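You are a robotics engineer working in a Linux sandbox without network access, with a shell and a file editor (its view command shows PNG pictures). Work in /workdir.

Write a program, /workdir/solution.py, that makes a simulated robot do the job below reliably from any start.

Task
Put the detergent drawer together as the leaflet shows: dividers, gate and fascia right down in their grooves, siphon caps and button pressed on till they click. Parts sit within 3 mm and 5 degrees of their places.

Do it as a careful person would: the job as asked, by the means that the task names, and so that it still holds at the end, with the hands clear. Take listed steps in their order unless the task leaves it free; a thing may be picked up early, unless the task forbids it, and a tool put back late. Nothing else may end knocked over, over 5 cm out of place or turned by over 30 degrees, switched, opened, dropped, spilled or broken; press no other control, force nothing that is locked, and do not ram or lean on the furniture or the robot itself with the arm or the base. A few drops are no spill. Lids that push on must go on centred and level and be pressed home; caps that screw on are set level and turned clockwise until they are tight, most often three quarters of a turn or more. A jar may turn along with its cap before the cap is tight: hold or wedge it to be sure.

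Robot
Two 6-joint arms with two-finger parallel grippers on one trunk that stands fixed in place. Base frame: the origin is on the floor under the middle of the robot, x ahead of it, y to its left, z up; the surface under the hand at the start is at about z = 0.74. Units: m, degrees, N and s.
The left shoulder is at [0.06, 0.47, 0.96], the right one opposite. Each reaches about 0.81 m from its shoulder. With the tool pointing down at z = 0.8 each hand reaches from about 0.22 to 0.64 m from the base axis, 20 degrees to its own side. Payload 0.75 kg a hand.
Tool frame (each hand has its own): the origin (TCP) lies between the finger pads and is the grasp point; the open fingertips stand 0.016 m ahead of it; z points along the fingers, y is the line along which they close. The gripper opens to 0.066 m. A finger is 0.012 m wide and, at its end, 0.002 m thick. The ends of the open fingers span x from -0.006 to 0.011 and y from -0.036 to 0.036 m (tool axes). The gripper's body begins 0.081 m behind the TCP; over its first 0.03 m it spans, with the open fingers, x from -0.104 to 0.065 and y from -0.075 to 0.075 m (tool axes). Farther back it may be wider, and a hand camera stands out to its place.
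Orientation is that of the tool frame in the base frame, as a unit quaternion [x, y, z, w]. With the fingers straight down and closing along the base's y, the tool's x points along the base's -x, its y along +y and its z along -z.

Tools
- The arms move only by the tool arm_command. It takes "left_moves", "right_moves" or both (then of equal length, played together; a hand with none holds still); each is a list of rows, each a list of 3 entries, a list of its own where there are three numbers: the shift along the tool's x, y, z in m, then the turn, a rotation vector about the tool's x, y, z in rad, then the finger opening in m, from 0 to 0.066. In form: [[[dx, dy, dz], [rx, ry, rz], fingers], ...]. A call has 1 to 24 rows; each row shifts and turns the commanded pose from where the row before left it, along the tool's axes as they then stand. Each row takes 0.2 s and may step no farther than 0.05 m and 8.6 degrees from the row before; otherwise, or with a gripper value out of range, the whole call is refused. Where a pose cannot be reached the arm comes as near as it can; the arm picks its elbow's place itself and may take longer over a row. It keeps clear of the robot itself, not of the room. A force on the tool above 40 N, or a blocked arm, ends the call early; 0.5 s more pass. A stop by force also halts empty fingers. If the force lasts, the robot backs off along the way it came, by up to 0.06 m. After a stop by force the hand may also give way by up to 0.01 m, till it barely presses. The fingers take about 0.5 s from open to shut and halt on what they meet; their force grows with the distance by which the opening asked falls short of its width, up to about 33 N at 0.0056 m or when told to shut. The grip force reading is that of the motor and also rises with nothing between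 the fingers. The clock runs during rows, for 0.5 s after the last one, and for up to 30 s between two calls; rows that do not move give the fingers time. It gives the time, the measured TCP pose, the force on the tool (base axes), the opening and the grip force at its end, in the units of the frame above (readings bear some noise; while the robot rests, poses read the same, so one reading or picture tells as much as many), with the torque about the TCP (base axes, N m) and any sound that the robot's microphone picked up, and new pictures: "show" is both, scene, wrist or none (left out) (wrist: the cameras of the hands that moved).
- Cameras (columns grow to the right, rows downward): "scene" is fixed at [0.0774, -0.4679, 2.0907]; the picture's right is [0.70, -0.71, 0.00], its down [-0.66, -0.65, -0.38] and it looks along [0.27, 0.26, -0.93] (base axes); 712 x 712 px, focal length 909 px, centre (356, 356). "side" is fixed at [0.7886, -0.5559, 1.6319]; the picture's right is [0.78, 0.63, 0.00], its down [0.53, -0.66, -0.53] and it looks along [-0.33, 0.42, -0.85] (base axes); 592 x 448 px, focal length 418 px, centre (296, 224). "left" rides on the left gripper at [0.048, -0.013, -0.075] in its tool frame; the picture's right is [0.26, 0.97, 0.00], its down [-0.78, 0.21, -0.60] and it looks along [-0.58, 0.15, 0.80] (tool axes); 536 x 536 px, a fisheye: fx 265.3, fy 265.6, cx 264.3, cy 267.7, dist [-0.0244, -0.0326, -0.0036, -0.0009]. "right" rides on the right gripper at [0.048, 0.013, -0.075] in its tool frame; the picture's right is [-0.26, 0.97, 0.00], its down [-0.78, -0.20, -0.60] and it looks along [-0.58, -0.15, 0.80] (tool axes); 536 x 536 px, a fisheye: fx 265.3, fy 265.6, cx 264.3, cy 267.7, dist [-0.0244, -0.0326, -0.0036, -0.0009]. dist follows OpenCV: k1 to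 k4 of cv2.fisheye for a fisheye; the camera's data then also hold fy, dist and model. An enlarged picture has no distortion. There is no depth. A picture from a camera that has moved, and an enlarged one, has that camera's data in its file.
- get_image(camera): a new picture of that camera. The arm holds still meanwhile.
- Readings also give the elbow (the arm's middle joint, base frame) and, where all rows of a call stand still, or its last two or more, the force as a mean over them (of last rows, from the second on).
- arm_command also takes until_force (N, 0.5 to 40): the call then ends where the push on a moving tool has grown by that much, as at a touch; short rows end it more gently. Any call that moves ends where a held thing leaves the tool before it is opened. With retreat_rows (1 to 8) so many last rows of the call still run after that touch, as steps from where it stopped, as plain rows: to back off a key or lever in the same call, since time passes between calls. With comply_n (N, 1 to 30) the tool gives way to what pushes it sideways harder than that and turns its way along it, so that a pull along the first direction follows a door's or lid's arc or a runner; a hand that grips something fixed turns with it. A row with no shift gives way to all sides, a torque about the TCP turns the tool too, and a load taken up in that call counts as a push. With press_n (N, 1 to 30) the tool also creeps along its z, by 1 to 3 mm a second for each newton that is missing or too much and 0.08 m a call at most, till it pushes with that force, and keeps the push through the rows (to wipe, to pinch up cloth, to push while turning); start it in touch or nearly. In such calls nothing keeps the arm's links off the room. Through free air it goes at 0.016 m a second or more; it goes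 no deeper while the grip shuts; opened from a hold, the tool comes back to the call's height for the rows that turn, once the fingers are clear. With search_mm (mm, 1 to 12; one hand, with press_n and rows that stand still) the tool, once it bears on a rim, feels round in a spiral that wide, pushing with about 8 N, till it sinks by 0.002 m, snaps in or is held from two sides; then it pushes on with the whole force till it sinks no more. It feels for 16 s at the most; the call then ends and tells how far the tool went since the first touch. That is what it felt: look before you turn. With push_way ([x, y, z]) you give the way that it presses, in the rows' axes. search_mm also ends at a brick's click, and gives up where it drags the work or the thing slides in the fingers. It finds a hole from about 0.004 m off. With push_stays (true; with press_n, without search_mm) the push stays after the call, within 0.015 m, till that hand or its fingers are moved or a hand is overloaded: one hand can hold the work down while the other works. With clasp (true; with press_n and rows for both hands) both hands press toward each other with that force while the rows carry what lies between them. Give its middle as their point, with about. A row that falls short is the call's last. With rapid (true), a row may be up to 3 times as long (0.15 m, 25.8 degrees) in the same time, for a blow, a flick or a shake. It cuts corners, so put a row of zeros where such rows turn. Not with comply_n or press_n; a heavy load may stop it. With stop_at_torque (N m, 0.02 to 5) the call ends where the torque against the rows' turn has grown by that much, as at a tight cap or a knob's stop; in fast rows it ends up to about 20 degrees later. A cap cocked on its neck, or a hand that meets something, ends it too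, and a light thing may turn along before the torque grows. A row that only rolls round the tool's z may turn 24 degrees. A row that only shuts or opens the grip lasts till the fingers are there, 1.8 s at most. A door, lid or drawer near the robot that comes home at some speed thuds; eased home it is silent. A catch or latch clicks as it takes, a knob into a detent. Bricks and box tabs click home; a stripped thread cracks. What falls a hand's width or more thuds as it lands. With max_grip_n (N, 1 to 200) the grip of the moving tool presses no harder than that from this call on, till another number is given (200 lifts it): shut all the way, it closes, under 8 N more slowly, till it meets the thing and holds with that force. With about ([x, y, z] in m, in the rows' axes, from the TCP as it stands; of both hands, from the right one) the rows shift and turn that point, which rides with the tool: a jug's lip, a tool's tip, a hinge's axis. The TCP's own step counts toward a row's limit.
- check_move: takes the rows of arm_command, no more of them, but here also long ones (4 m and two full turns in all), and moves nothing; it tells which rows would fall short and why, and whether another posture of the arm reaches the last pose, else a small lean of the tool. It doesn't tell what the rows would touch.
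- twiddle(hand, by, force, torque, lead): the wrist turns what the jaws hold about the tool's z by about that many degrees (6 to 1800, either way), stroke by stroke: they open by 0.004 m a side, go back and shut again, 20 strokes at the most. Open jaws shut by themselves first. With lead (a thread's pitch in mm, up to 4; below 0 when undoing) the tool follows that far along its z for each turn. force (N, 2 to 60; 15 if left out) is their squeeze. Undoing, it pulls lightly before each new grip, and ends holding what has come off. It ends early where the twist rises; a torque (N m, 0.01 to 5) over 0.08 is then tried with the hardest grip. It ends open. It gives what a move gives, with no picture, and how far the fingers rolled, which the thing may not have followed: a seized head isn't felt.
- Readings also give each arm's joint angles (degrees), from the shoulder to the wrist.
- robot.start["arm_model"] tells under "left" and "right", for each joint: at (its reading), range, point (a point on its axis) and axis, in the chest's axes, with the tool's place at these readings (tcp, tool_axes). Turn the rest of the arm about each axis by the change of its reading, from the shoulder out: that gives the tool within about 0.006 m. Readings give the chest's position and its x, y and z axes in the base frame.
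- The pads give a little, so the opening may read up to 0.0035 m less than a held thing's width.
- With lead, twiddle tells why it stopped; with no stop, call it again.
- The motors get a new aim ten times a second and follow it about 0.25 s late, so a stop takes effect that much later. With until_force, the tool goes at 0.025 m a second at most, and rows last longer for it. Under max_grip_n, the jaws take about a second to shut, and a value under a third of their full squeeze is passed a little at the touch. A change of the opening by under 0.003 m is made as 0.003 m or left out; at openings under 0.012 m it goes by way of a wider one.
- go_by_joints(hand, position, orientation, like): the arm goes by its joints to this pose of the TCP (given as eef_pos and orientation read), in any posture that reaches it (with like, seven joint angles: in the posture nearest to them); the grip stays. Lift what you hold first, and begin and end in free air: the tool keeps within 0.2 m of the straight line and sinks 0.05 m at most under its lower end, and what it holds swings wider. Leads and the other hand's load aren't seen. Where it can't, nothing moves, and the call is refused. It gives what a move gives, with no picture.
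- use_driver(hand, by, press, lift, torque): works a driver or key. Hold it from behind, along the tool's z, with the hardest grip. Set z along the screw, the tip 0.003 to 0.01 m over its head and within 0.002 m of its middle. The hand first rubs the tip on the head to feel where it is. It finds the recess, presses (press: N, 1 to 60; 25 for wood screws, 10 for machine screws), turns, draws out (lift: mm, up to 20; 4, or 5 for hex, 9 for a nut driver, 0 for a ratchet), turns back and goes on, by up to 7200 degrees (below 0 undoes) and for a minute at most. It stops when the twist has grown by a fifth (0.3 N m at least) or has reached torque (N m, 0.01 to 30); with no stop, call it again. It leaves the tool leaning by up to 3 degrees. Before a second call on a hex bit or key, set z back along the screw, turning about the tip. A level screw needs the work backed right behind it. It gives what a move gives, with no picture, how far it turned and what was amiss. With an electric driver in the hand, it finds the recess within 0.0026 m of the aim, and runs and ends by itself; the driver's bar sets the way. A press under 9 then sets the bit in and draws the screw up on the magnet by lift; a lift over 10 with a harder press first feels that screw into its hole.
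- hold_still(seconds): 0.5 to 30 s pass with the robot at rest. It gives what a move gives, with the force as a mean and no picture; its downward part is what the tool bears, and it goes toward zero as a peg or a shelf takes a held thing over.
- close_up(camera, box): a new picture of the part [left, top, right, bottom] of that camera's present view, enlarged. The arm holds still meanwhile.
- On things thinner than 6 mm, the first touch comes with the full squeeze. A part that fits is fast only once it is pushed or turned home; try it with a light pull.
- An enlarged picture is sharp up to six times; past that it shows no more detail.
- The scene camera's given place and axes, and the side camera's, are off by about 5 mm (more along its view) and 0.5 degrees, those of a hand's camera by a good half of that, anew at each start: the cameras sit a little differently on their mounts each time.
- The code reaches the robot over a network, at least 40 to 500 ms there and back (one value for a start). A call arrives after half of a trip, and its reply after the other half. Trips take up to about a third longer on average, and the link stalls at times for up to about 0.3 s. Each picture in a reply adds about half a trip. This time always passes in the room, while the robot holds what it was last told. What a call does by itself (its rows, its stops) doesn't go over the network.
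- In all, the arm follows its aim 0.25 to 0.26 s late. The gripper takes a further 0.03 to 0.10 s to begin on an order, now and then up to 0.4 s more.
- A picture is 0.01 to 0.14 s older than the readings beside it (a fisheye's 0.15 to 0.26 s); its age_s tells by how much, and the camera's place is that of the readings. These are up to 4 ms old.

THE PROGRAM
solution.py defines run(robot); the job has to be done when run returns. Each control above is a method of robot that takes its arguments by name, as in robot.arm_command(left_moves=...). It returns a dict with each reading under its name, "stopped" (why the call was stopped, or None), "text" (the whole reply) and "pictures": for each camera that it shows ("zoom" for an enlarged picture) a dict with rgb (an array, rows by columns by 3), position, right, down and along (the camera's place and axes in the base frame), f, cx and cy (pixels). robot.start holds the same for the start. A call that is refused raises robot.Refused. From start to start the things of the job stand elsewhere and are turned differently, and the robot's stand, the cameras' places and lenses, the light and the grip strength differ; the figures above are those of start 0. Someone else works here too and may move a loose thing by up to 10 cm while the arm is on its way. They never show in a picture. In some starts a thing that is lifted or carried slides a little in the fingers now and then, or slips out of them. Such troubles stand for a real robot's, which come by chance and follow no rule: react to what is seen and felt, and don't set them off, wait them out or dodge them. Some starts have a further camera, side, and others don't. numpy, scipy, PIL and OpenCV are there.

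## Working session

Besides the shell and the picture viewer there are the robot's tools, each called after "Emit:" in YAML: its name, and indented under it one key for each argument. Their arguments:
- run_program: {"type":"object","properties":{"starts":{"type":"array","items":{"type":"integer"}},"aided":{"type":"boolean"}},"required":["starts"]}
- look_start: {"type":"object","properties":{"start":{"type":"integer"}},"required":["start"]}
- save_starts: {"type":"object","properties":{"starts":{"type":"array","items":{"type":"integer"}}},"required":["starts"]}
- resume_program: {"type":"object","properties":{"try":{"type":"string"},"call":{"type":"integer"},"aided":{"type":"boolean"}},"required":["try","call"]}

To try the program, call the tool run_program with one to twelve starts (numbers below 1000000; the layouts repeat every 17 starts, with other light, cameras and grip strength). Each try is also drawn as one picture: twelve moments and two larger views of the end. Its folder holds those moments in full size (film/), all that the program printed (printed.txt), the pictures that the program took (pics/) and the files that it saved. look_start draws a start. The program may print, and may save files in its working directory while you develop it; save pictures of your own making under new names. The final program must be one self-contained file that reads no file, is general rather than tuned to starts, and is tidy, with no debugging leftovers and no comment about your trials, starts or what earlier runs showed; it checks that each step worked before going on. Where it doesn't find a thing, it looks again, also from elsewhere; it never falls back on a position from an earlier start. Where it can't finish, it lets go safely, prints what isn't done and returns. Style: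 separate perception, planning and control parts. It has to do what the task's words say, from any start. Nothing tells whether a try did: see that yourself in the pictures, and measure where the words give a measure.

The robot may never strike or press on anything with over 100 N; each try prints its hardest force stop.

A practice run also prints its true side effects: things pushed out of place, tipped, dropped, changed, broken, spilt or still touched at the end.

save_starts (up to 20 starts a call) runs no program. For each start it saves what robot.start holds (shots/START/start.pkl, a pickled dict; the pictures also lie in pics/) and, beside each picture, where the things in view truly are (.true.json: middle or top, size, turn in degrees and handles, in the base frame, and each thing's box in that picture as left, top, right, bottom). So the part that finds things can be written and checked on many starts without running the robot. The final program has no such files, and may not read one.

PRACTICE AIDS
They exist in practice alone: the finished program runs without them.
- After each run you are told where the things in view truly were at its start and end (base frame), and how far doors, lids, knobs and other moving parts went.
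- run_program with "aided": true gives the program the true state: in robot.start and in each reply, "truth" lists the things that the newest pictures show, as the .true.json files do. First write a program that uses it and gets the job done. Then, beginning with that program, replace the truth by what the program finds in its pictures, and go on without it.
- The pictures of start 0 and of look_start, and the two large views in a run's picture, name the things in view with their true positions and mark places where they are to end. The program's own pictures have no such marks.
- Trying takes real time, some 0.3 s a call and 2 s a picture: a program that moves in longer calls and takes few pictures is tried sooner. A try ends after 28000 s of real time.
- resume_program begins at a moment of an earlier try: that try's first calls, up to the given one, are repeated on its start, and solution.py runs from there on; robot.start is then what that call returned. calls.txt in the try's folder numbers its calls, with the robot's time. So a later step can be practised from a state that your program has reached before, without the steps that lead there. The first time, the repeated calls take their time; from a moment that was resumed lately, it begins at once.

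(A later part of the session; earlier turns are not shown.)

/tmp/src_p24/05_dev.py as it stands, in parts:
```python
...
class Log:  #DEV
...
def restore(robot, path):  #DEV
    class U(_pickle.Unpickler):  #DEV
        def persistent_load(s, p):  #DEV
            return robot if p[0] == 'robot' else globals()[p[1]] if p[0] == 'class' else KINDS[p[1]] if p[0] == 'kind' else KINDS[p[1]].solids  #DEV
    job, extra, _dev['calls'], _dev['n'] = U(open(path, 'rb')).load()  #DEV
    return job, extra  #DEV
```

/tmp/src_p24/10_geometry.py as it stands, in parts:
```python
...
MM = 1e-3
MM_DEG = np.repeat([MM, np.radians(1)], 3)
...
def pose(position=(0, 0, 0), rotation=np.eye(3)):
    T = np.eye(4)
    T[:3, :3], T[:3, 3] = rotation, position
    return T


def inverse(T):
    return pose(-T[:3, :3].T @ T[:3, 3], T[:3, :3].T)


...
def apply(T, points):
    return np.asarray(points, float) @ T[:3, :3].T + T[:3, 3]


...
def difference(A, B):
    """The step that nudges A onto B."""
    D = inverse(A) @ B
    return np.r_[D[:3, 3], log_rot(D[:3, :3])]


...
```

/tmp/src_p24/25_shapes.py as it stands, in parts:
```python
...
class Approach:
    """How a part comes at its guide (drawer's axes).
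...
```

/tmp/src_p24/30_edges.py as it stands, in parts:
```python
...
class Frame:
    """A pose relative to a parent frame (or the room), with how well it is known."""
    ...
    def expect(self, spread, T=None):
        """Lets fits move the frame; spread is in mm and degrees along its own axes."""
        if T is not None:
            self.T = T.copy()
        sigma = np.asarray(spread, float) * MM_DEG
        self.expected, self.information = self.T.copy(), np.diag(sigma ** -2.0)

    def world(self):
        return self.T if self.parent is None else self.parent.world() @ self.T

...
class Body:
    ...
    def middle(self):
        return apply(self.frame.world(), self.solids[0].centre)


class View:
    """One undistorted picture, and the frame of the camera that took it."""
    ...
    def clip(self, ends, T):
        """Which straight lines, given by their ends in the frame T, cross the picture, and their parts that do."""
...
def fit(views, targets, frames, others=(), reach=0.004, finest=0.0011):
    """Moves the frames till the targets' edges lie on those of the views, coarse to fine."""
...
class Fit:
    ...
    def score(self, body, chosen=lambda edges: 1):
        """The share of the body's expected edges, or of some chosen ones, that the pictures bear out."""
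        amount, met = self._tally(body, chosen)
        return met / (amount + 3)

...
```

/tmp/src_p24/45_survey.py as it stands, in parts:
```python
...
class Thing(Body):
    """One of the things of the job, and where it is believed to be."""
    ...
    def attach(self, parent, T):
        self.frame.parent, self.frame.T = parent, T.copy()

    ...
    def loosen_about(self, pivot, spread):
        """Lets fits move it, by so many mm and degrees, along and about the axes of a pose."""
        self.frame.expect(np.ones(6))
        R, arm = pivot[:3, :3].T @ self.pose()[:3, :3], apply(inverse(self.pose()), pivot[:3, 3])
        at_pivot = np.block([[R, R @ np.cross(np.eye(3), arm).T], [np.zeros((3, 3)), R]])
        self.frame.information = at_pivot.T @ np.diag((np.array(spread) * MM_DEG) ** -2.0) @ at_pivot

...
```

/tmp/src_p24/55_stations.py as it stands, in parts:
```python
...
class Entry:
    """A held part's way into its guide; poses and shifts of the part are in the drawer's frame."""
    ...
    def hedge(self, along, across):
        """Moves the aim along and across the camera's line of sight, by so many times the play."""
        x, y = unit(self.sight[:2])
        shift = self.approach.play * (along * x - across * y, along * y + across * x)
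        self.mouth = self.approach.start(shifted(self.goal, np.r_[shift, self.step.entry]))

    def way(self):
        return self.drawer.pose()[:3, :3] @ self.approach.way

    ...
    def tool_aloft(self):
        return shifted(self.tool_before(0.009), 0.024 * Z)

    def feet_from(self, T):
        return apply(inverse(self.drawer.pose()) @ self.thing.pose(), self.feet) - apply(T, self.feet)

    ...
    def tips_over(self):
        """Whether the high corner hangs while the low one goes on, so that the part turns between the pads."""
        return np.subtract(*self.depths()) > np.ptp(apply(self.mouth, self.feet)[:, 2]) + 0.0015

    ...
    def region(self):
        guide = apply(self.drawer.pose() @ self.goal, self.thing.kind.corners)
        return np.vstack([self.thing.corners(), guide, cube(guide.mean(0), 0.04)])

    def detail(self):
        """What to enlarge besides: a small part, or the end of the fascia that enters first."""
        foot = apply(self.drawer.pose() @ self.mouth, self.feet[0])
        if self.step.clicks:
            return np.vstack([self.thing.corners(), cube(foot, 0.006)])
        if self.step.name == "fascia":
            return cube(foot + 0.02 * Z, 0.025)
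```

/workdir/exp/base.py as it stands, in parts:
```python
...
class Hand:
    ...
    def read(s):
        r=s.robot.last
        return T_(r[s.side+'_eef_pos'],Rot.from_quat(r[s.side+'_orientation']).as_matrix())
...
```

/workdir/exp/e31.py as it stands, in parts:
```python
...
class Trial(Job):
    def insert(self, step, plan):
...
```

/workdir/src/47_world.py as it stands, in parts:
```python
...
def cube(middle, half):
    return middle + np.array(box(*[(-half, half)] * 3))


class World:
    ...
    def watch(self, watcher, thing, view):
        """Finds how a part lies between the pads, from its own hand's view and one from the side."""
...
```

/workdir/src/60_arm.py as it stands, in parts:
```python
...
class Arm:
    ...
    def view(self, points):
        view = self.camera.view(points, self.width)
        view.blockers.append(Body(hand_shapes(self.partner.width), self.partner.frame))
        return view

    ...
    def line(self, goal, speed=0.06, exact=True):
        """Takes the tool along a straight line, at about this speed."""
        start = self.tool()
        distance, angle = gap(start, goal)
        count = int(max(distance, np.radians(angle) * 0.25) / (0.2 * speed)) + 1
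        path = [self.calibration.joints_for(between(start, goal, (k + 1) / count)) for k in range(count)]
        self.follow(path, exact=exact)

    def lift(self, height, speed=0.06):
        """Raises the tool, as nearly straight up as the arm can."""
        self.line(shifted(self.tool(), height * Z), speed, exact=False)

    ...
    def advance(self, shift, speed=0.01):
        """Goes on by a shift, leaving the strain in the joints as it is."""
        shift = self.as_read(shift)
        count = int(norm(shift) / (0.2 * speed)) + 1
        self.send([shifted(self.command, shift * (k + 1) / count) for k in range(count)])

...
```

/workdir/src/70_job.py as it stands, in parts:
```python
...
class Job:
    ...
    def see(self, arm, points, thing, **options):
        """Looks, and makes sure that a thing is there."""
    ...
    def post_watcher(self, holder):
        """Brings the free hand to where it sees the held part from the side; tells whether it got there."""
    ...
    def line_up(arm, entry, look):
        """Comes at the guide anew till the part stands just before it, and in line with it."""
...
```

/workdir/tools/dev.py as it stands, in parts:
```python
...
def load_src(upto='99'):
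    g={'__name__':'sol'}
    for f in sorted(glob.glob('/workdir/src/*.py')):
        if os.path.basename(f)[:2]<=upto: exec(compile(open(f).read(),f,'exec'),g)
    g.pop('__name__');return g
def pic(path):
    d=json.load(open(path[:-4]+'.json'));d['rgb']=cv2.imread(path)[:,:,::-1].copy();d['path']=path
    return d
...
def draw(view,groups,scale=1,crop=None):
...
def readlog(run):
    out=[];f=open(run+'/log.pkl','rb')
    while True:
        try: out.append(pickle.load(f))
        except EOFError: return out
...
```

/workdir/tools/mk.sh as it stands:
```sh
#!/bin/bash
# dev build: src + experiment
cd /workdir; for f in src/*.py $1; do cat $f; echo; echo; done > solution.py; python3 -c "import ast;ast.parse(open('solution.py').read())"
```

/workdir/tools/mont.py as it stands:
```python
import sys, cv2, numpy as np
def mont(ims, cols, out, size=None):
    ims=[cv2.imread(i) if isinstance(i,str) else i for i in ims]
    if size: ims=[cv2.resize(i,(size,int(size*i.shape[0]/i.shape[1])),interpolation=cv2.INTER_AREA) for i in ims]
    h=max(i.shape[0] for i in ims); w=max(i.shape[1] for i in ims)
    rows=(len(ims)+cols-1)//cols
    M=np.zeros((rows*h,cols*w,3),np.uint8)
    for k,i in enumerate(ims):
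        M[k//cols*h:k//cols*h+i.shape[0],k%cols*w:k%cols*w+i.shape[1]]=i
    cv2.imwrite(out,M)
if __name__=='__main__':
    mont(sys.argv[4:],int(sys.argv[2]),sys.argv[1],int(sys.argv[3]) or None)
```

```bash
cd /workdir && grep -n "checkpoint" runs/042_start57/notes.txt | head -4; sed -n '/^class Kind/,/^class Approach/p' src/25_shapes.py | head -125; sed -n 60,124p src/27_gripper.py
```

```text
30:[37 77s] checkpoint hover
47:[48 96s] checkpoint released
50:[49 96s] checkpoint done long divider
91:[96 187s] checkpoint hover
class Kind:
    """A shape, the ways it can rest, and the turns about z that leave it the same."""

    def __init__(self, shape, rests=(), turns=1, stands=True):
        self.solids, self.tone, self.turns = shape, shape[0].tone, turns
        self.corners = np.concatenate([solid.corners for solid in shape])
        self.corners = self.corners[ConvexHull(self.corners).vertices]
        self.centre = (self.corners.min(0) + self.corners.max(0)) / 2
        self.radius = norm(self.corners - self.centre, axis=1).max()
        self.top = self.corners[self.corners[:, 2] > self.corners[:, 2].max() - 1e-4].mean(0)
        mixtures = np.random.default_rng(0).dirichlet(np.full(len(self.corners), 1.5 / len(self.corners)), 500)
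        self.skin = np.vstack([self.corners, mixtures @ self.corners])
        self.rests = [np.eye(3)] + [rot(axis, 90) for axis in rests]
        self.steady = self.rests[0 if stands else 1:]
        self.twins = np.array([pose(rotation=rot(Z, 360 * k / turns)) for k in range(turns)])

    def resting(self, R, x, y, floor):
        """The pose, turned by R, with the middle over (x, y) and the lowest corner on the floor."""
        middle = R @ self.centre
        return pose((x - middle[0], y - middle[1], floor - (self.corners @ R[2]).min()), R)


KINDS = {
    "leaflet": Kind(solids("white", box((-210, 210), (-96, -95), (0,)) + box((-210, 210), (52, 53), (265,)))),
    "drawer": Kind(drawer_shape()),
    "divider board": Kind(divider_board_shape()),
    "siphon board": Kind(siphon_board_shape()),
    "cover": Kind(cover_shape(), (), 2),
    "gate": Kind(solids("blue", box((-26.5, 26.5), (-1.5, 1.5), (0, 40)), box((-11, 11), (-1.5, 1.5), (40, 54))),
                 (X,), 2, stands=False),
    "cap": Kind(solids("green", lathe([(8, 0), (8, 38.5), (6.5, 40)]))
                + solids("hole", lathe([(4.5, -0.05), (4.5, 0.5)])), (Y,), 24),
    "button": Kind(button_shape(), (Y, X), 2, stands=False),
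    "fascia": Kind(fascia_shape(), (Y, -Y)),
    "long divider": Kind(long_divider_shape(), (X, -X)),
    "short divider": Kind(solids("grey", box((-26.5, 26.5), (-1.5, 1.5), (0, 44))), (X,), 2, stands=False),
}
FURNITURE = ("drawer", "siphon board", "divider board", "leaflet")


class Approach:
            for R in tool_turns(closing, -Z, tilts)]


def nips(point, closing, width, face, room=13, penalty=1.5, seats=True):
    """Shallow grips on a thing that lies with this face up: the fingertips go no deeper than the point."""
    grips = []
    for R in tool_turns(closing, -face, (0, -30, 30, -37.5, 37.5, -45, 45, -52.5, 52.5)):
        corner = FINGERTIP - 0.005 * X * np.sign(np.round(R[:, 0] @ face, 3))
        grips.append((pose(np.array(point) * MM - R @ corner, R), width * MM, room * MM, penalty, seats))
    return grips


def round_pinches(height, closing, width, inset):
    """Grips from any side on a small thing, and less liked ones for tight spots."""
    tilts = np.arange(-90, 91, 7.5)
    return (pinches((0, 0, height), closing, width, inset, tilts)
            + pinches((0, 0, height), closing, width, inset - 2, tilts, room=7, penalty=1.2))


END_FOR_END = pose((0, 0, 0.04), rot(Y, 180))
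ALL_ROUND, BY_15, STEEP = np.arange(-180, 180, 7.5), np.arange(-45, 46, 15), np.arange(30, 61, 5)
PINCHES = {
    "drawer": [pinches((x, 56.5 * s, 38), Y, 3, tilts=BY_15) for x in (-75, 14, 75) for s in (-1, 1)]
              + [pinches((113.5 * s, y, 38), X, 3, tilts=BY_15) for y in (-28, 28) for s in (-1, 1)],
    "long divider": [pinches((x, 0, 35), Y, 3, 9, penalty=0.5 * (x != 14)) for x in (14, -56, 58)]
                    + [nips((x, 1.9 * s, 32), X, 8.6, s * Y, seats=False) for x, s in GROOVES],
    "short divider": [pinches((0, 0, 35), Y, 3, 9), pinches((14, 0, 37), Y, 3, 9, STEEP, penalty=1.5),
                      nips((0, -1.3, 33), X, 53, Y, room=11)],
    "gate": [pinches((0, 0, 42), Y, 3, 9), pinches((4, 0, 45), Y, 3, 9, STEEP, penalty=1.5),
             nips((0, -1.3, 46), X, 22, Y), nips((0, -1.3, 31), X, 53, Y, 11, 2)],
    "cap": [round_pinches(29, Y, 16, 5), pinches((0, 0, 14), Y, 16, 3, (-90, 90), 7, 2),
            pinches((0, 0, 34), Y, 16, 3, np.arange(-90, 91, 15), 7, 2), nips((-5, 0, 20), Z, 40, X, 9, 3, False),
            [(END_FOR_END @ T, width, room, 3, False) for T, width, room, *_ in pinches((0, 0, 29), Y, 16, 5, BY_15)]],
    "cover": [pinches((0, 0, 16), Y, 5.6, 4.5), pinches((0, 0, 17), Y, 5.6, 3.5, penalty=0.3)],
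    "button": [round_pinches(20, Y, 22, 4.5), round_pinches(20, X, 16, 4.5),
               nips((2, 0, 19), Y, 22, X, 8, 2), nips((0, 2, 19), X, 16, Y, 8, 2),
               nips((-4, 0, 13.2), Z, 26.5, X, 9, 3, False), nips((0, -5, 13.2), Z, 26.5, Y, 9, 3, False),
               nips((-3, 0, 2.5), Y, 12, X, 9, 3, False), nips((0, -3, 2.5), X, 8, Y, 9, 3, False)],
    "fascia": [pinches((-6, 0, 62), X, 12, 7)]
              + [nips((-5, 58.5 * s, 22), Y, 33, -X, seats=False) for s in (-1, 1)]
              + [nips((1, 62.7 * s, 30), Y, 8.6, X, seats=False) for s in (-1, 1)],
}


class Grips:
    """Tool poses in a thing's frame, the widths they hold, how much wider the fingers come to them,
    how little they are liked, and whether the thing can be put into the drawer with them."""

    def __init__(self, *columns):
        self.columns = columns
        self.poses, self.widths, self.rooms, self.penalties, self.seats = columns

    def __getitem__(self, rows):
        return Grips(*(column[rows] for column in self.columns))

    def __len__(self):
        return len(self.widths)


def gather(grips):
    return Grips(*(np.array(column) for column in zip(*grips)))


GRIPS = {name: gather((twin @ T, *rest) for twin in KINDS[name].twins for family in families for T, *rest in family)
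         for name, families in PINCHES.items()}
```

```bash
cd /workdir && cat > exp/x1.py <<'E'
class Trial(Job): pass
def trial(self, plan, variants, watch=False):
    step = [s for s in self.steps if not s.done][0]
    arm, thing, drawer = plan.arm, plan.thing, self.world.drawer
    entry = Entry(step, plan, drawer)
    entry.goal = step.goal
    watched = watch and self.post_watcher(arm)
    def look(**options):
        views = self.see(arm, entry.region(), drawer, detail=entry.detail(), **options)
        if watched: self.world.watch(arm.partner, thing, views[-1])
    def state():
        return (entry.feet_from(entry.goal) - step.entry * Z).ravel() / MM * np.tile((1, end, 1), 2)
    for v, (end, depth, tilt, aside, slant, twist, dx) in enumerate(variants):
        entry.approach = Approach(depth, (0, 26.5 * end), tilt, twist, (dx, -aside * end), (0, slant * end), (0.6, 1.1))
        entry.feet = np.array([entry.approach.low, -entry.approach.low]) @ entry.goal[:3, :3]
        entry.hedge(0, 0)
        arm.line(entry.tool_aloft())
        look(sought=drawer)
        self.line_up(arm, entry, look)
        pre = state()
        arm.advance(entry.way() * (entry.feet_from(entry.mouth)[0, 2] + entry.approach.depth) / -entry.approach.way[2])
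        look(sought=drawer)
        out = [state()]
        if entry.depth() < 0.002 and not entry.tips_over():
            arm.advance(-3 * Z * MM)
            look(sought=drawer)
            out.append(state())
        print(variants[v], 'OK  ' if entry.depth() > 0.0018 else 'HANG', pre.round(1), *(o.round(1) for o in out))
        arm.lift(max(entry.depth(), 0) + 0.02, 0.03)
def run(robot):
    robot=Log(robot);J,ex=restore(robot,'/workdir/runs/042_start57/state096.pkl')
    V=[(e,7.5,5,2.5,.8,t,0) for t in (0,1.2,-1.2,2.2,-2.2) for e in (1,-1)]+[(e,7.5,5,a,.8,0,0) for a in (1.5,3.3) for e in (1,-1)]+[(e,6,3,1.5,.9,0,0) for e in (1,-1)]
    trial(J,ex['plan'],V)
E
tools/mk.sh exp/x1.py
```

```text
(no output)
```

Emit:
resume_program:
  try: "runs/042_start57"
  call: 96

```text
start 57: the program ran to its end; ended at 446 s after 169 calls; force stops 0; side effects: dd cross1 is still touched; picture: runs/043_start57/film.png
truly, at the start (base frame, m): detergent drawer middle [0.455, -0.014, 0.764], turned -157.0 degrees; long divider middle [0.522, -0.376, 0.771], turned 84.0 degrees; short divider middle [0.533, 0.214, 0.771], turned -90.0 degrees; short divider middle [0.533, 0.149, 0.771], turned -90.0 degrees; liquid gate middle [0.423, 0.182, 0.776], turned -90.0 degrees; softener cover middle [0.472, -0.315, 0.759], turned -100.0 degrees; drawer fascia middle [0.508, 0.248, 0.784], turned 95.0 degrees; siphon cap middle [0.376, -0.264, 0.757], turned -16.0 degrees; siphon cap middle [0.4, -0.333, 0.757], turned -97.0 degrees; release button middle [0.382, -0.403, 0.757], turned -134.0 degrees; divider board middle [0.483, 0.219, 0.75], turned -90.0 degrees; siphon board middle [0.467, -0.314, 0.751], turned -100.0 degrees
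truly, at the end (base frame, m): detergent drawer middle [0.459, -0.017, 0.764], turned -156.0 degrees; long divider middle [0.459, -0.017, 0.766], turned -156.0 degrees; short divider middle [0.533, 0.213, 0.771], turned -90.0 degrees; short divider middle [0.502, -0.028, 0.823], turned -157.0 degrees; liquid gate middle [0.423, 0.181, 0.776], turned -90.0 degrees; softener cover middle [0.472, -0.315, 0.759], turned -100.0 degrees; drawer fascia middle [0.509, 0.247, 0.784], turned 95.0 degrees; siphon cap middle [0.375, -0.265, 0.757], turned -132.0 degrees; siphon cap middle [0.399, -0.332, 0.757], turned 160.0 degrees; release button middle [0.382, -0.404, 0.757], turned -150.0 degrees; divider board middle [0.483, 0.219, 0.75], turned -90.0 degrees; drawer leaflet middle [0.771, -0.085, 0.873], turned -90.0 degrees; siphon board middle [0.467, -0.315, 0.751], turned -100.0 degrees
(1, 7.5, 5, 2.5, 0.8, 0, 0) OK   [ 0.2 -5.3  2.5  0.2 -5.1  7.2] [-0.4 -1.1 -6.6  0.5 -0.9 -2.2]
(-1, 7.5, 5, 2.5, 0.8, 0, 0) HANG [-0.4 -5.   1.8 -0.4 -4.8  7. ] [ 0.2  0.6 -5.5  0.6  0.9  0.1] [-0.1 -0.1 -4.9  0.4  0.2  1. ]
(1, 7.5, 5, 2.5, 0.8, 1.2, 0) OK   [-0.3 -4.8  2.8  1.  -4.5  7.6] [-0.4 -1.  -6.4  1.  -0.8 -1.8] [-0.6 -0.  -6.2  0.9  0.1 -2.9]
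(-1, 7.5, 5, 2.5, 0.8, 1.2, 0) HANG [-0.3 -4.7  3.  -1.3 -4.5  7.7] [ 0.2  0.6 -5.5  0.   0.9 -0.7] [-0.1 -0.1 -5.2 -0.3  0.1  0. ]
(1, 7.5, 5, 2.5, 0.8, -1.2, 0) OK   [ 0.4 -5.2  3.2 -0.7 -5.   7.8] [-0.4 -0.7 -7.1 -0.5 -0.5 -2.8]
(-1, 7.5, 5, 2.5, 0.8, -1.2, 0) HANG [ 0.  -4.2  2.5  1.4 -4.   6.5] [-0.8  1.  -4.3  0.8  1.2 -0.1] [-0.9  0.7 -4.2  0.7  0.9  0.2]
(1, 7.5, 5, 2.5, 0.8, 2.2, 0) HANG [ 0.3 -5.4  2.6  2.2 -5.2  7.5] [-0.8 -0.7 -1.7  2.1 -0.4  2.4] [-0.7 -0.4 -1.6  2.2 -0.2  2.2]
(-1, 7.5, 5, 2.5, 0.8, 2.2, 0) HANG [ 0.2 -5.   1.6 -1.9 -4.7  6.9] [ 0.8  0.3 -5.7 -0.8  0.6 -0.1] [ 0.6 -0.3 -5.5 -0.9  0.1  0.7]
(1, 7.5, 5, 2.5, 0.8, -2.2, 0) OK   [-0.4 -5.5  3.  -2.4 -5.3  7.8] [-0.4 -0.1 -6.3 -1.4 -0.  -2.8]
(-1, 7.5, 5, 2.5, 0.8, -2.2, 0) HANG [ 0.1 -4.5  2.9  2.4 -4.3  7.1] [-0.3  1.3 -1.4  2.2  1.6  3.1] [-0.5  1.4 -1.7  2.1  1.7  2.8]
(1, 7.5, 5, 1.5, 0.8, 0, 0) OK   [-0.3 -3.8  2.7 -0.4 -3.6  6.9] [-0.5 -0.8 -6.8  0.4 -0.7 -2.9]
(-1, 7.5, 5, 1.5, 0.8, 0, 0) HANG [ 0.1 -4.2  3.   0.1 -4.   7.8] [-0.2  0.9 -4.8  0.6  1.2  0.2] [-0.6  0.4 -4.3  0.3  0.7  0.9]
(1, 7.5, 5, 3.3, 0.8, 0, 0) OK   [ 0.1 -6.3  3.1  0.  -6.1  8.2] [-0.5 -0.8 -7.5  0.4 -0.7 -3.1]
(-1, 7.5, 5, 3.3, 0.8, 0, 0) HANG [-0.1 -5.5  2.7 -0.1 -5.3  7.1] [ 0.   1.  -5.4  0.2  1.2 -0.4] [-0.3  0.5 -5.  -0.   0.7  0.2]
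(1, 6, 3, 1.5, 0.9, 0, 0) OK   [-0.4 -3.9  3.5 -0.4 -3.8  6.1] [-0.5 -1.2 -6.5  0.5 -1.1 -3.5]
(-1, 6, 3, 1.5, 0.9, 0, 0) HANG [ 0.4 -4.1  2.7  0.5 -4.1  5.4] [-0.4  1.3 -3.8  0.2  1.3 -0.8] [-0.8  0.8 -3.3 -0.1  0.9 -0.2]
```

```bash
cd /workdir && python3 - <<'E'
s=open('exp/x1.py').read()
s=s.replace("""        out = [state()]
        if""","""        out = [state()]
        if watched:
            for k, foot in enumerate(entry.feet):
                z = arm.partner.view(cube(apply(thing.pose(), foot), 0.007))
                cv2.imwrite('foot%d_%d.png' % (v, k), np.clip(z.rgb[:, :, ::-1], 0, 255).astype(np.uint8))
        if""")
s=s[:s.index("    V=[")]+"""    trial(J,ex['plan'],[(e,7.5,5,2.5,.8,0,0) for e in (-1,1,-1,1)],True)
"""
open('exp/x2.py','w').write(s)
E
tools/mk.sh exp/x2.py
```

```text
(no output)
```

Emit:
resume_program:
  try: "runs/042_start57"
  call: 96

```text
start 57: the program ran to its end; ended at 301 s after 79 calls; force stops 0; side effects: dd cross1 is still touched; picture: runs/044_start57/film.png
truly, at the start (base frame, m): detergent drawer middle [0.455, -0.014, 0.764], turned -157.0 degrees; long divider middle [0.522, -0.376, 0.771], turned 84.0 degrees; short divider middle [0.533, 0.214, 0.771], turned -90.0 degrees; short divider middle [0.533, 0.149, 0.771], turned -90.0 degrees; liquid gate middle [0.423, 0.182, 0.776], turned -90.0 degrees; softener cover middle [0.472, -0.315, 0.759], turned -100.0 degrees; drawer fascia middle [0.508, 0.248, 0.784], turned 95.0 degrees; siphon cap middle [0.376, -0.264, 0.757], turned -16.0 degrees; siphon cap middle [0.4, -0.333, 0.757], turned -97.0 degrees; release button middle [0.382, -0.403, 0.757], turned -134.0 degrees; divider board middle [0.483, 0.219, 0.75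], turned -90.0 degrees; siphon board middle [0.467, -0.314, 0.751], turned -100.0 degrees
truly, at the end (base frame, m): detergent drawer middle [0.448, -0.004, 0.764], turned -154.0 degrees; long divider middle [0.448, -0.004, 0.766], turned -154.0 degrees; short divider middle [0.533, 0.214, 0.771], turned -90.0 degrees; short divider middle [0.492, -0.015, 0.824], turned -153.0 degrees; liquid gate middle [0.423, 0.181, 0.776], turned -90.0 degrees; softener cover middle [0.472, -0.315, 0.759], turned -100.0 degrees; drawer fascia middle [0.509, 0.247, 0.784], turned 95.0 degrees; siphon cap middle [0.375, -0.265, 0.757], turned -132.0 degrees; siphon cap middle [0.399, -0.332, 0.757], turned 160.0 degrees; release button middle [0.382, -0.404, 0.757], turned -150.0 degrees; siphon board middle [0.467, -0.315, 0.751], turned -100.0 degrees; divider board middle [0.483, 0.219, 0.75], turned -90.0 degrees; drawer leaflet middle [0.771, -0.085, 0.873], turned -90.0 degrees
(-1, 7.5, 5, 2.5, 0.8, 0, 0) HANG [ 0.3 -4.3  1.4  0.4 -4.1  6. ] [-0.2  0.6 -4.3  0.3  0.8  0.2] [-1.1  0.9 -4.2 -0.7  1.1  0.5]
(1, 7.5, 5, 2.5, 0.8, 0, 0) OK   [-0.5 -4.6  3.5 -0.4 -4.4  8. ] [-0.3 -0.7 -7.7  0.3 -0.5 -3. ]
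(-1, 7.5, 5, 2.5, 0.8, 0, 0) HANG [ 0.2 -4.4  1.8  0.2 -4.2  6.4] [-0.2  0.7 -4.9  0.7  0.9 -0.3] [-0.6  0.1 -3.9  0.2  0.3  1. ]
(1, 7.5, 5, 2.5, 0.8, 0, 0) OK   [-0.1 -6.   3.3  0.  -5.8  8. ] [-0.5 -0.4 -7.5  0.5 -0.2 -3. ]
```

```bash
cd /workdir && rm -f view/a.png; r=runs/044_start57; python3 tools/mont.py view/a.png 4 400 $r/foot0_0.png $r/foot0_1.png $r/foot2_0.png $r/foot2_1.png $r/foot1_0.png $r/foot1_1.png $r/foot3_0.png $r/foot3_1.png $(ls $r/look*.jpg | sed -n '9,12p')
```

```text
(no output)
```

View /workdir/view/a.png

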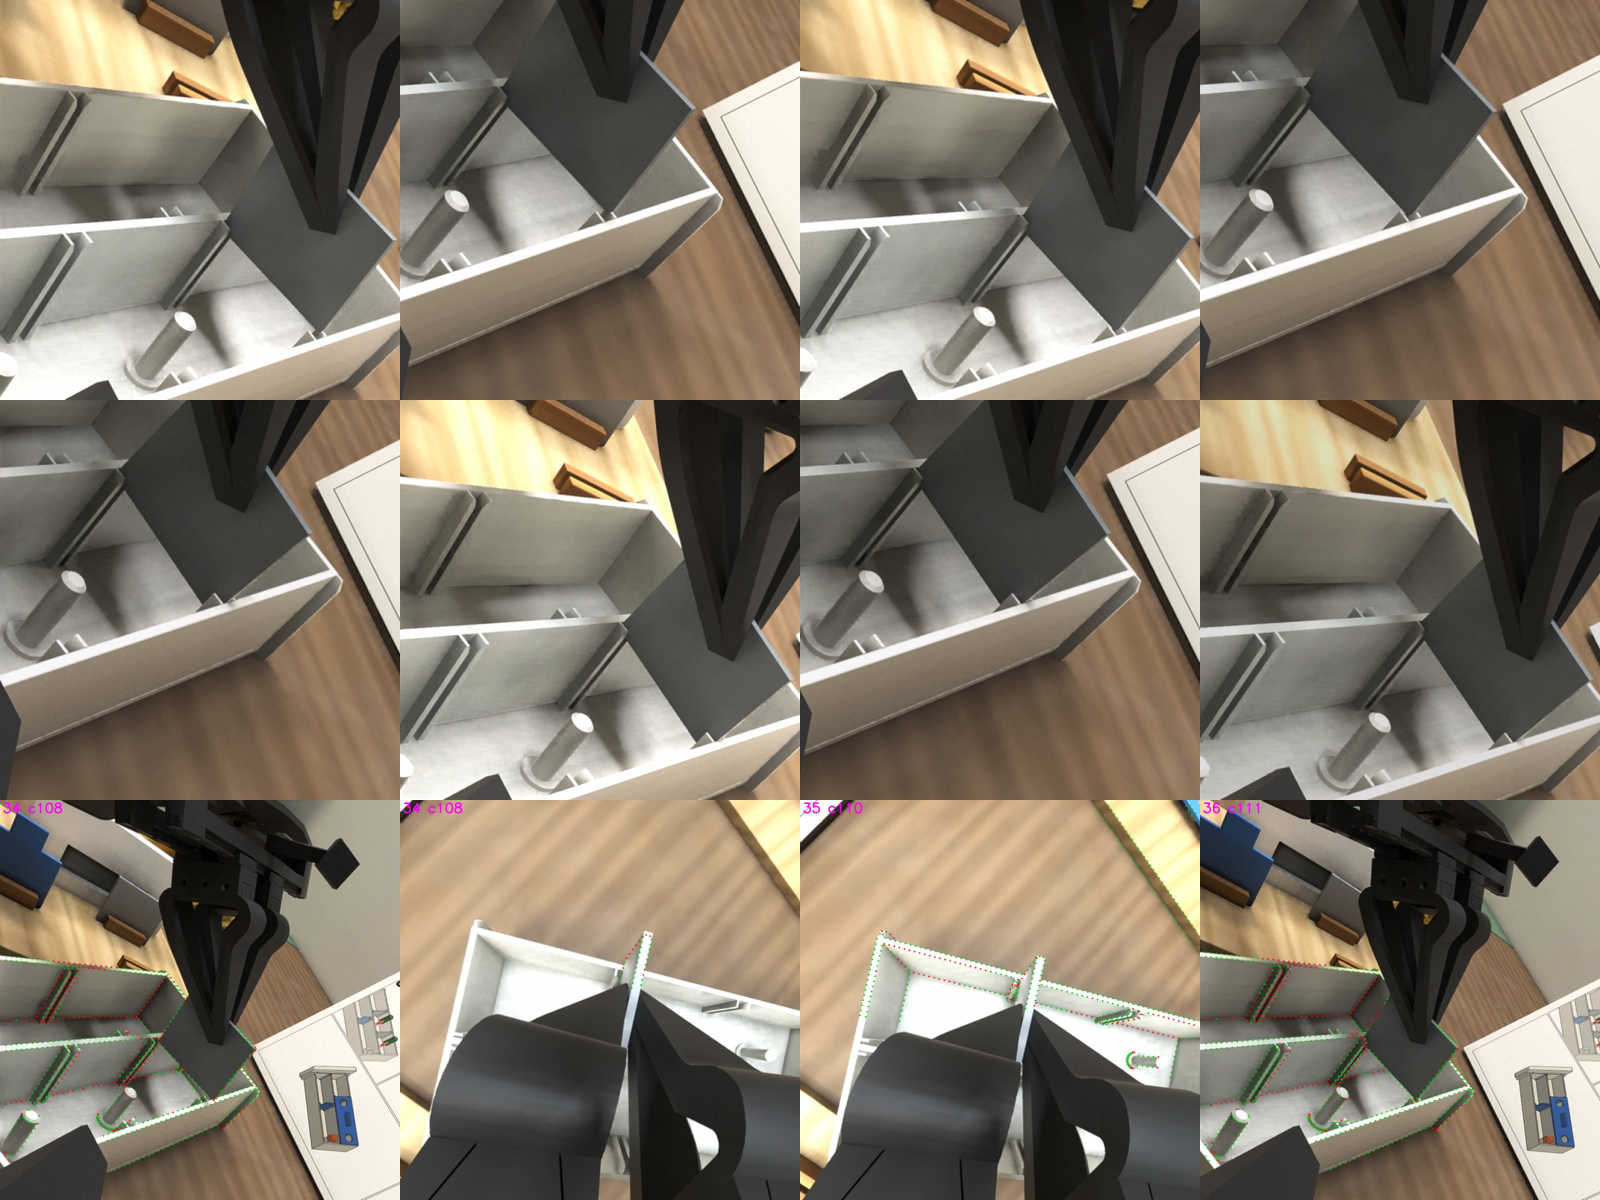

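```bash
cd /workdir && rm -f view/a.png; python3 - <<'E'
import cv2,numpy as np
rows=[]
for vs in ((0,2),(1,3)):
    row=[]
    for v in vs:
        for k in (0,1):
            im=cv2.imread('runs/044_start57/foot%d_%d.png'%(v,k));h=im.shape[0];r=h//9
            c=(int(h*.55),int(h*.54))
            im=im[c[1]-r:c[1]+r,c[0]-r:c[0]+r];row.append(cv2.resize(np.clip(255*(im/255.)**.75,0,255).astype(np.uint8),(400,400),interpolation=cv2.INTER_CUBIC))
    rows.append(np.hstack(row))
cv2.imwrite('view/a.png',np.vstack(rows));print(h)
E
sed -n 60,107p src/40_cameras.py
```

```text
536
class HandCamera:
    """The fisheye on a gripper; it is used through its enlarged, undistorted pictures."""

    FIELD = 190

    def __init__(self, robot, side, tool_frame, reading):
        self.robot, self.side = robot, side
        self.lens = robot.start["pictures"][side]
        self.nominal = inverse(reading) @ camera_pose(self.lens)
        self.frame = Frame(self.nominal, tool_frame, spread=(3, 3, 3, 0.35, 0.35, 0.35))

    def _fisheye(self, points):
        local = apply(inverse(self.frame.world()), points)
        angle = np.minimum(np.arctan2(norm(local[:, :2], axis=1), local[:, 2]), 1.2)[:, None]
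        radius = angle * (1 + (self.lens["dist"] * angle ** np.array([2, 4, 6, 8])).sum(1, keepdims=True))
        return unit(local[:, :2]) * radius * self.lens["f"]

    def view(self, points, width):
        """A view that takes in these points as far as it can."""
        pixels = np.clip(self._fisheye(points), -270, 270)
        half = np.clip(np.ptp(pixels, axis=0).max() / 2 + 30, 50, self.FIELD)
        middle = (pixels.min(0) + pixels.max(0)) / 2
        while norm(np.abs(middle) + half) > self.FIELD * np.sqrt(2) + 1:
            middle, half = middle * 0.97, max(half * 0.99, 50)
        middle = middle + (self.lens["cx"], self.lens["cy"])
        part = [int(v) for v in np.clip(np.r_[middle - half, middle + half], 0, 535)]
        picture = self.robot.close_up(camera=self.side, box=part)["pictures"]["zoom"]
        view = View(picture, self.frame)
        view.blockers = [Body(finger_shapes(width), self.frame.parent)]
        return view

    def find_mount(self, views, widths):
        """Places the camera on the tool by the outlines of the fingers in these views."""
        tool, groups = self.frame.parent, []
        for reach in (0.009, 0.005, 0.002, 0.001):
            groups = []
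            for view, width in zip(views, widths):
                view.blockers = []
                fingers = Body(solids("finger", *(finger_corners(side, width / 2 / MM) for side in (-1, 1))), tool)
                for edges in lay_out([view], [fingers], [], 6, reach):
                    edges.weight = edges.weight * edges.outline * (edges.points[:, 2] > -0.02)
                    groups.append(edges)
            settle(groups, [self.frame], (0.5, 0.5, 0.4, 0.3, 0.2, 0.15))
        score = sum((g.weight * g.support(1.5)).sum() for g in groups) / sum(g.weight.sum() for g in groups)
        note("mount", self.side, round(score, 2), difference(self.nominal, self.frame.T) / MM_DEG)  #DEV
        if score < 0.4:
            self.frame.T = self.nominal
        return score >= 0.4
```

View /workdir/view/a.png

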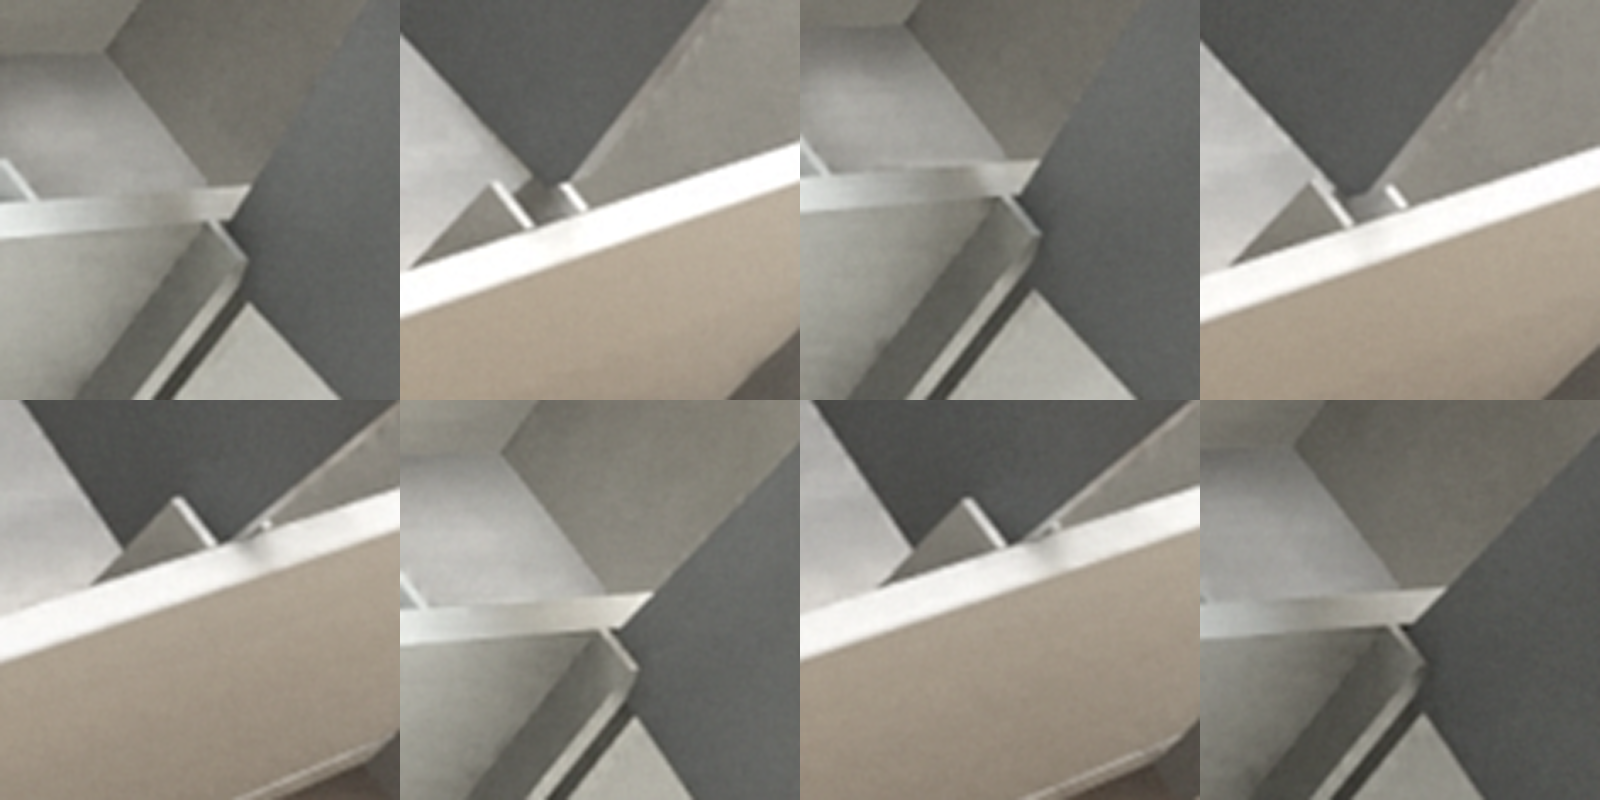

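```bash
cd /workdir && cat > exp/t3.py <<'E'
import sys;sys.path.insert(0,'tools')
from dev import *
G=load_src();globals().update(G)
class Trial(Job): pass
G['Trial']=Trial
J,ex=state(G,'042_start57',96);w=ex['plan'].arm.partner
run='runs/044_start57';L=readlog(run)
files=sorted(glob.glob(run+'/pics/*_zoom.png'),key=lambda f:int(os.path.basename(f).split('_')[0]))
zooms=[i+96 for i,e in enumerate(L) if e[0]=='close_up'];F=dict(zip(zooms[::-1],files[::-1]))
recs=[pickle.load(open(f,'rb')) for f in sorted(glob.glob(run+'/look*.pkl'))]
ims=[]
for d in recs:
    c=d['call']
    if c+1 in F and c+2 in F and c-1 in F:
        tool=Frame(d['tool']);cam=Frame(w.camera.frame.T,tool)
        th={n:Thing(n,T) for n,T,h,s in d['things'] if n in('drawer','long divider') or h}
        D,Ld,P=th['drawer'],th['long divider'],th['short divider'];Ld.attach(D.frame,inverse(D.pose())@Ld.pose())
        views=[View(pic(F[c+k]),cam) for k in (1,2)]
        def feet(): return (apply(inverse(D.pose())@P.pose(),np.array([[-.0265,0,0],[.0265,0,0]]))/MM-(0,0,48)).ravel().round(1)
        a=feet();tool.expect((5,5,5,2,2,2));o=fit(views,[D,Ld],[tool],[D,Ld,P],0.003,0.0005)
        P.loosen_about(pose(P.middle(),D.pose()[:3,:3]),(0.2,3,3,3,0.5,0.5));o2=fit(views,[P],[P.frame],[D,Ld,P],0.003,0.0005)
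        print(c,a,feet(),round(o.score(D),2),round(o.score(Ld),2),round(o2.score(P),2),difference(d['tool'],tool.T)/MM_DEG)
        for v in views:
            im=draw(v,o.groups+o2.groups,2);h=im.shape[0];r=h//5;cv2.imwrite('view/t%d.png'%len(ims),im[h//2-r:h//2+r,h//2-r:h//2+r]);ims.append('view/t%d.png'%len(ims))
mont(ims[:4],2,'view/a.png',700)
E
rm -f view/a.png; python3 exp/t3.py
```

```text
111 [-36.2   1.1  -4.3 -35.7  53.9   0.2] [-36.9   1.5  -3.9 -36.5  54.2   1. ] 0.62 0.53 0.54 [-0.17 -0.53  0.24 -0.08  0.05 -0.06]
130 [-35.7   1.3  -3.  -36.3  54.1  -7.7] [-36.2   1.2  -3.4 -36.9  54.   -8. ] 0.61 0.57 0.59 [-0.33 -0.43  0.47 -0.05  0.06  0.05]
145 [-36.2   1.1  -4.9 -35.3  53.9  -0.3] [-36.5   1.2  -5.1 -36.   54.   -0.4] 0.56 0.5 0.54 [-0.43 -0.82  0.71 -0.14  0.04  0.  ]
172 [-35.5   1.6  -3.  -36.5  54.4  -7.5] [-35.9   1.5  -3.4 -37.   54.3  -7.7] 0.54 0.49 0.59 [-0.15 -0.21  0.49 -0.01  0.03  0.03]
```

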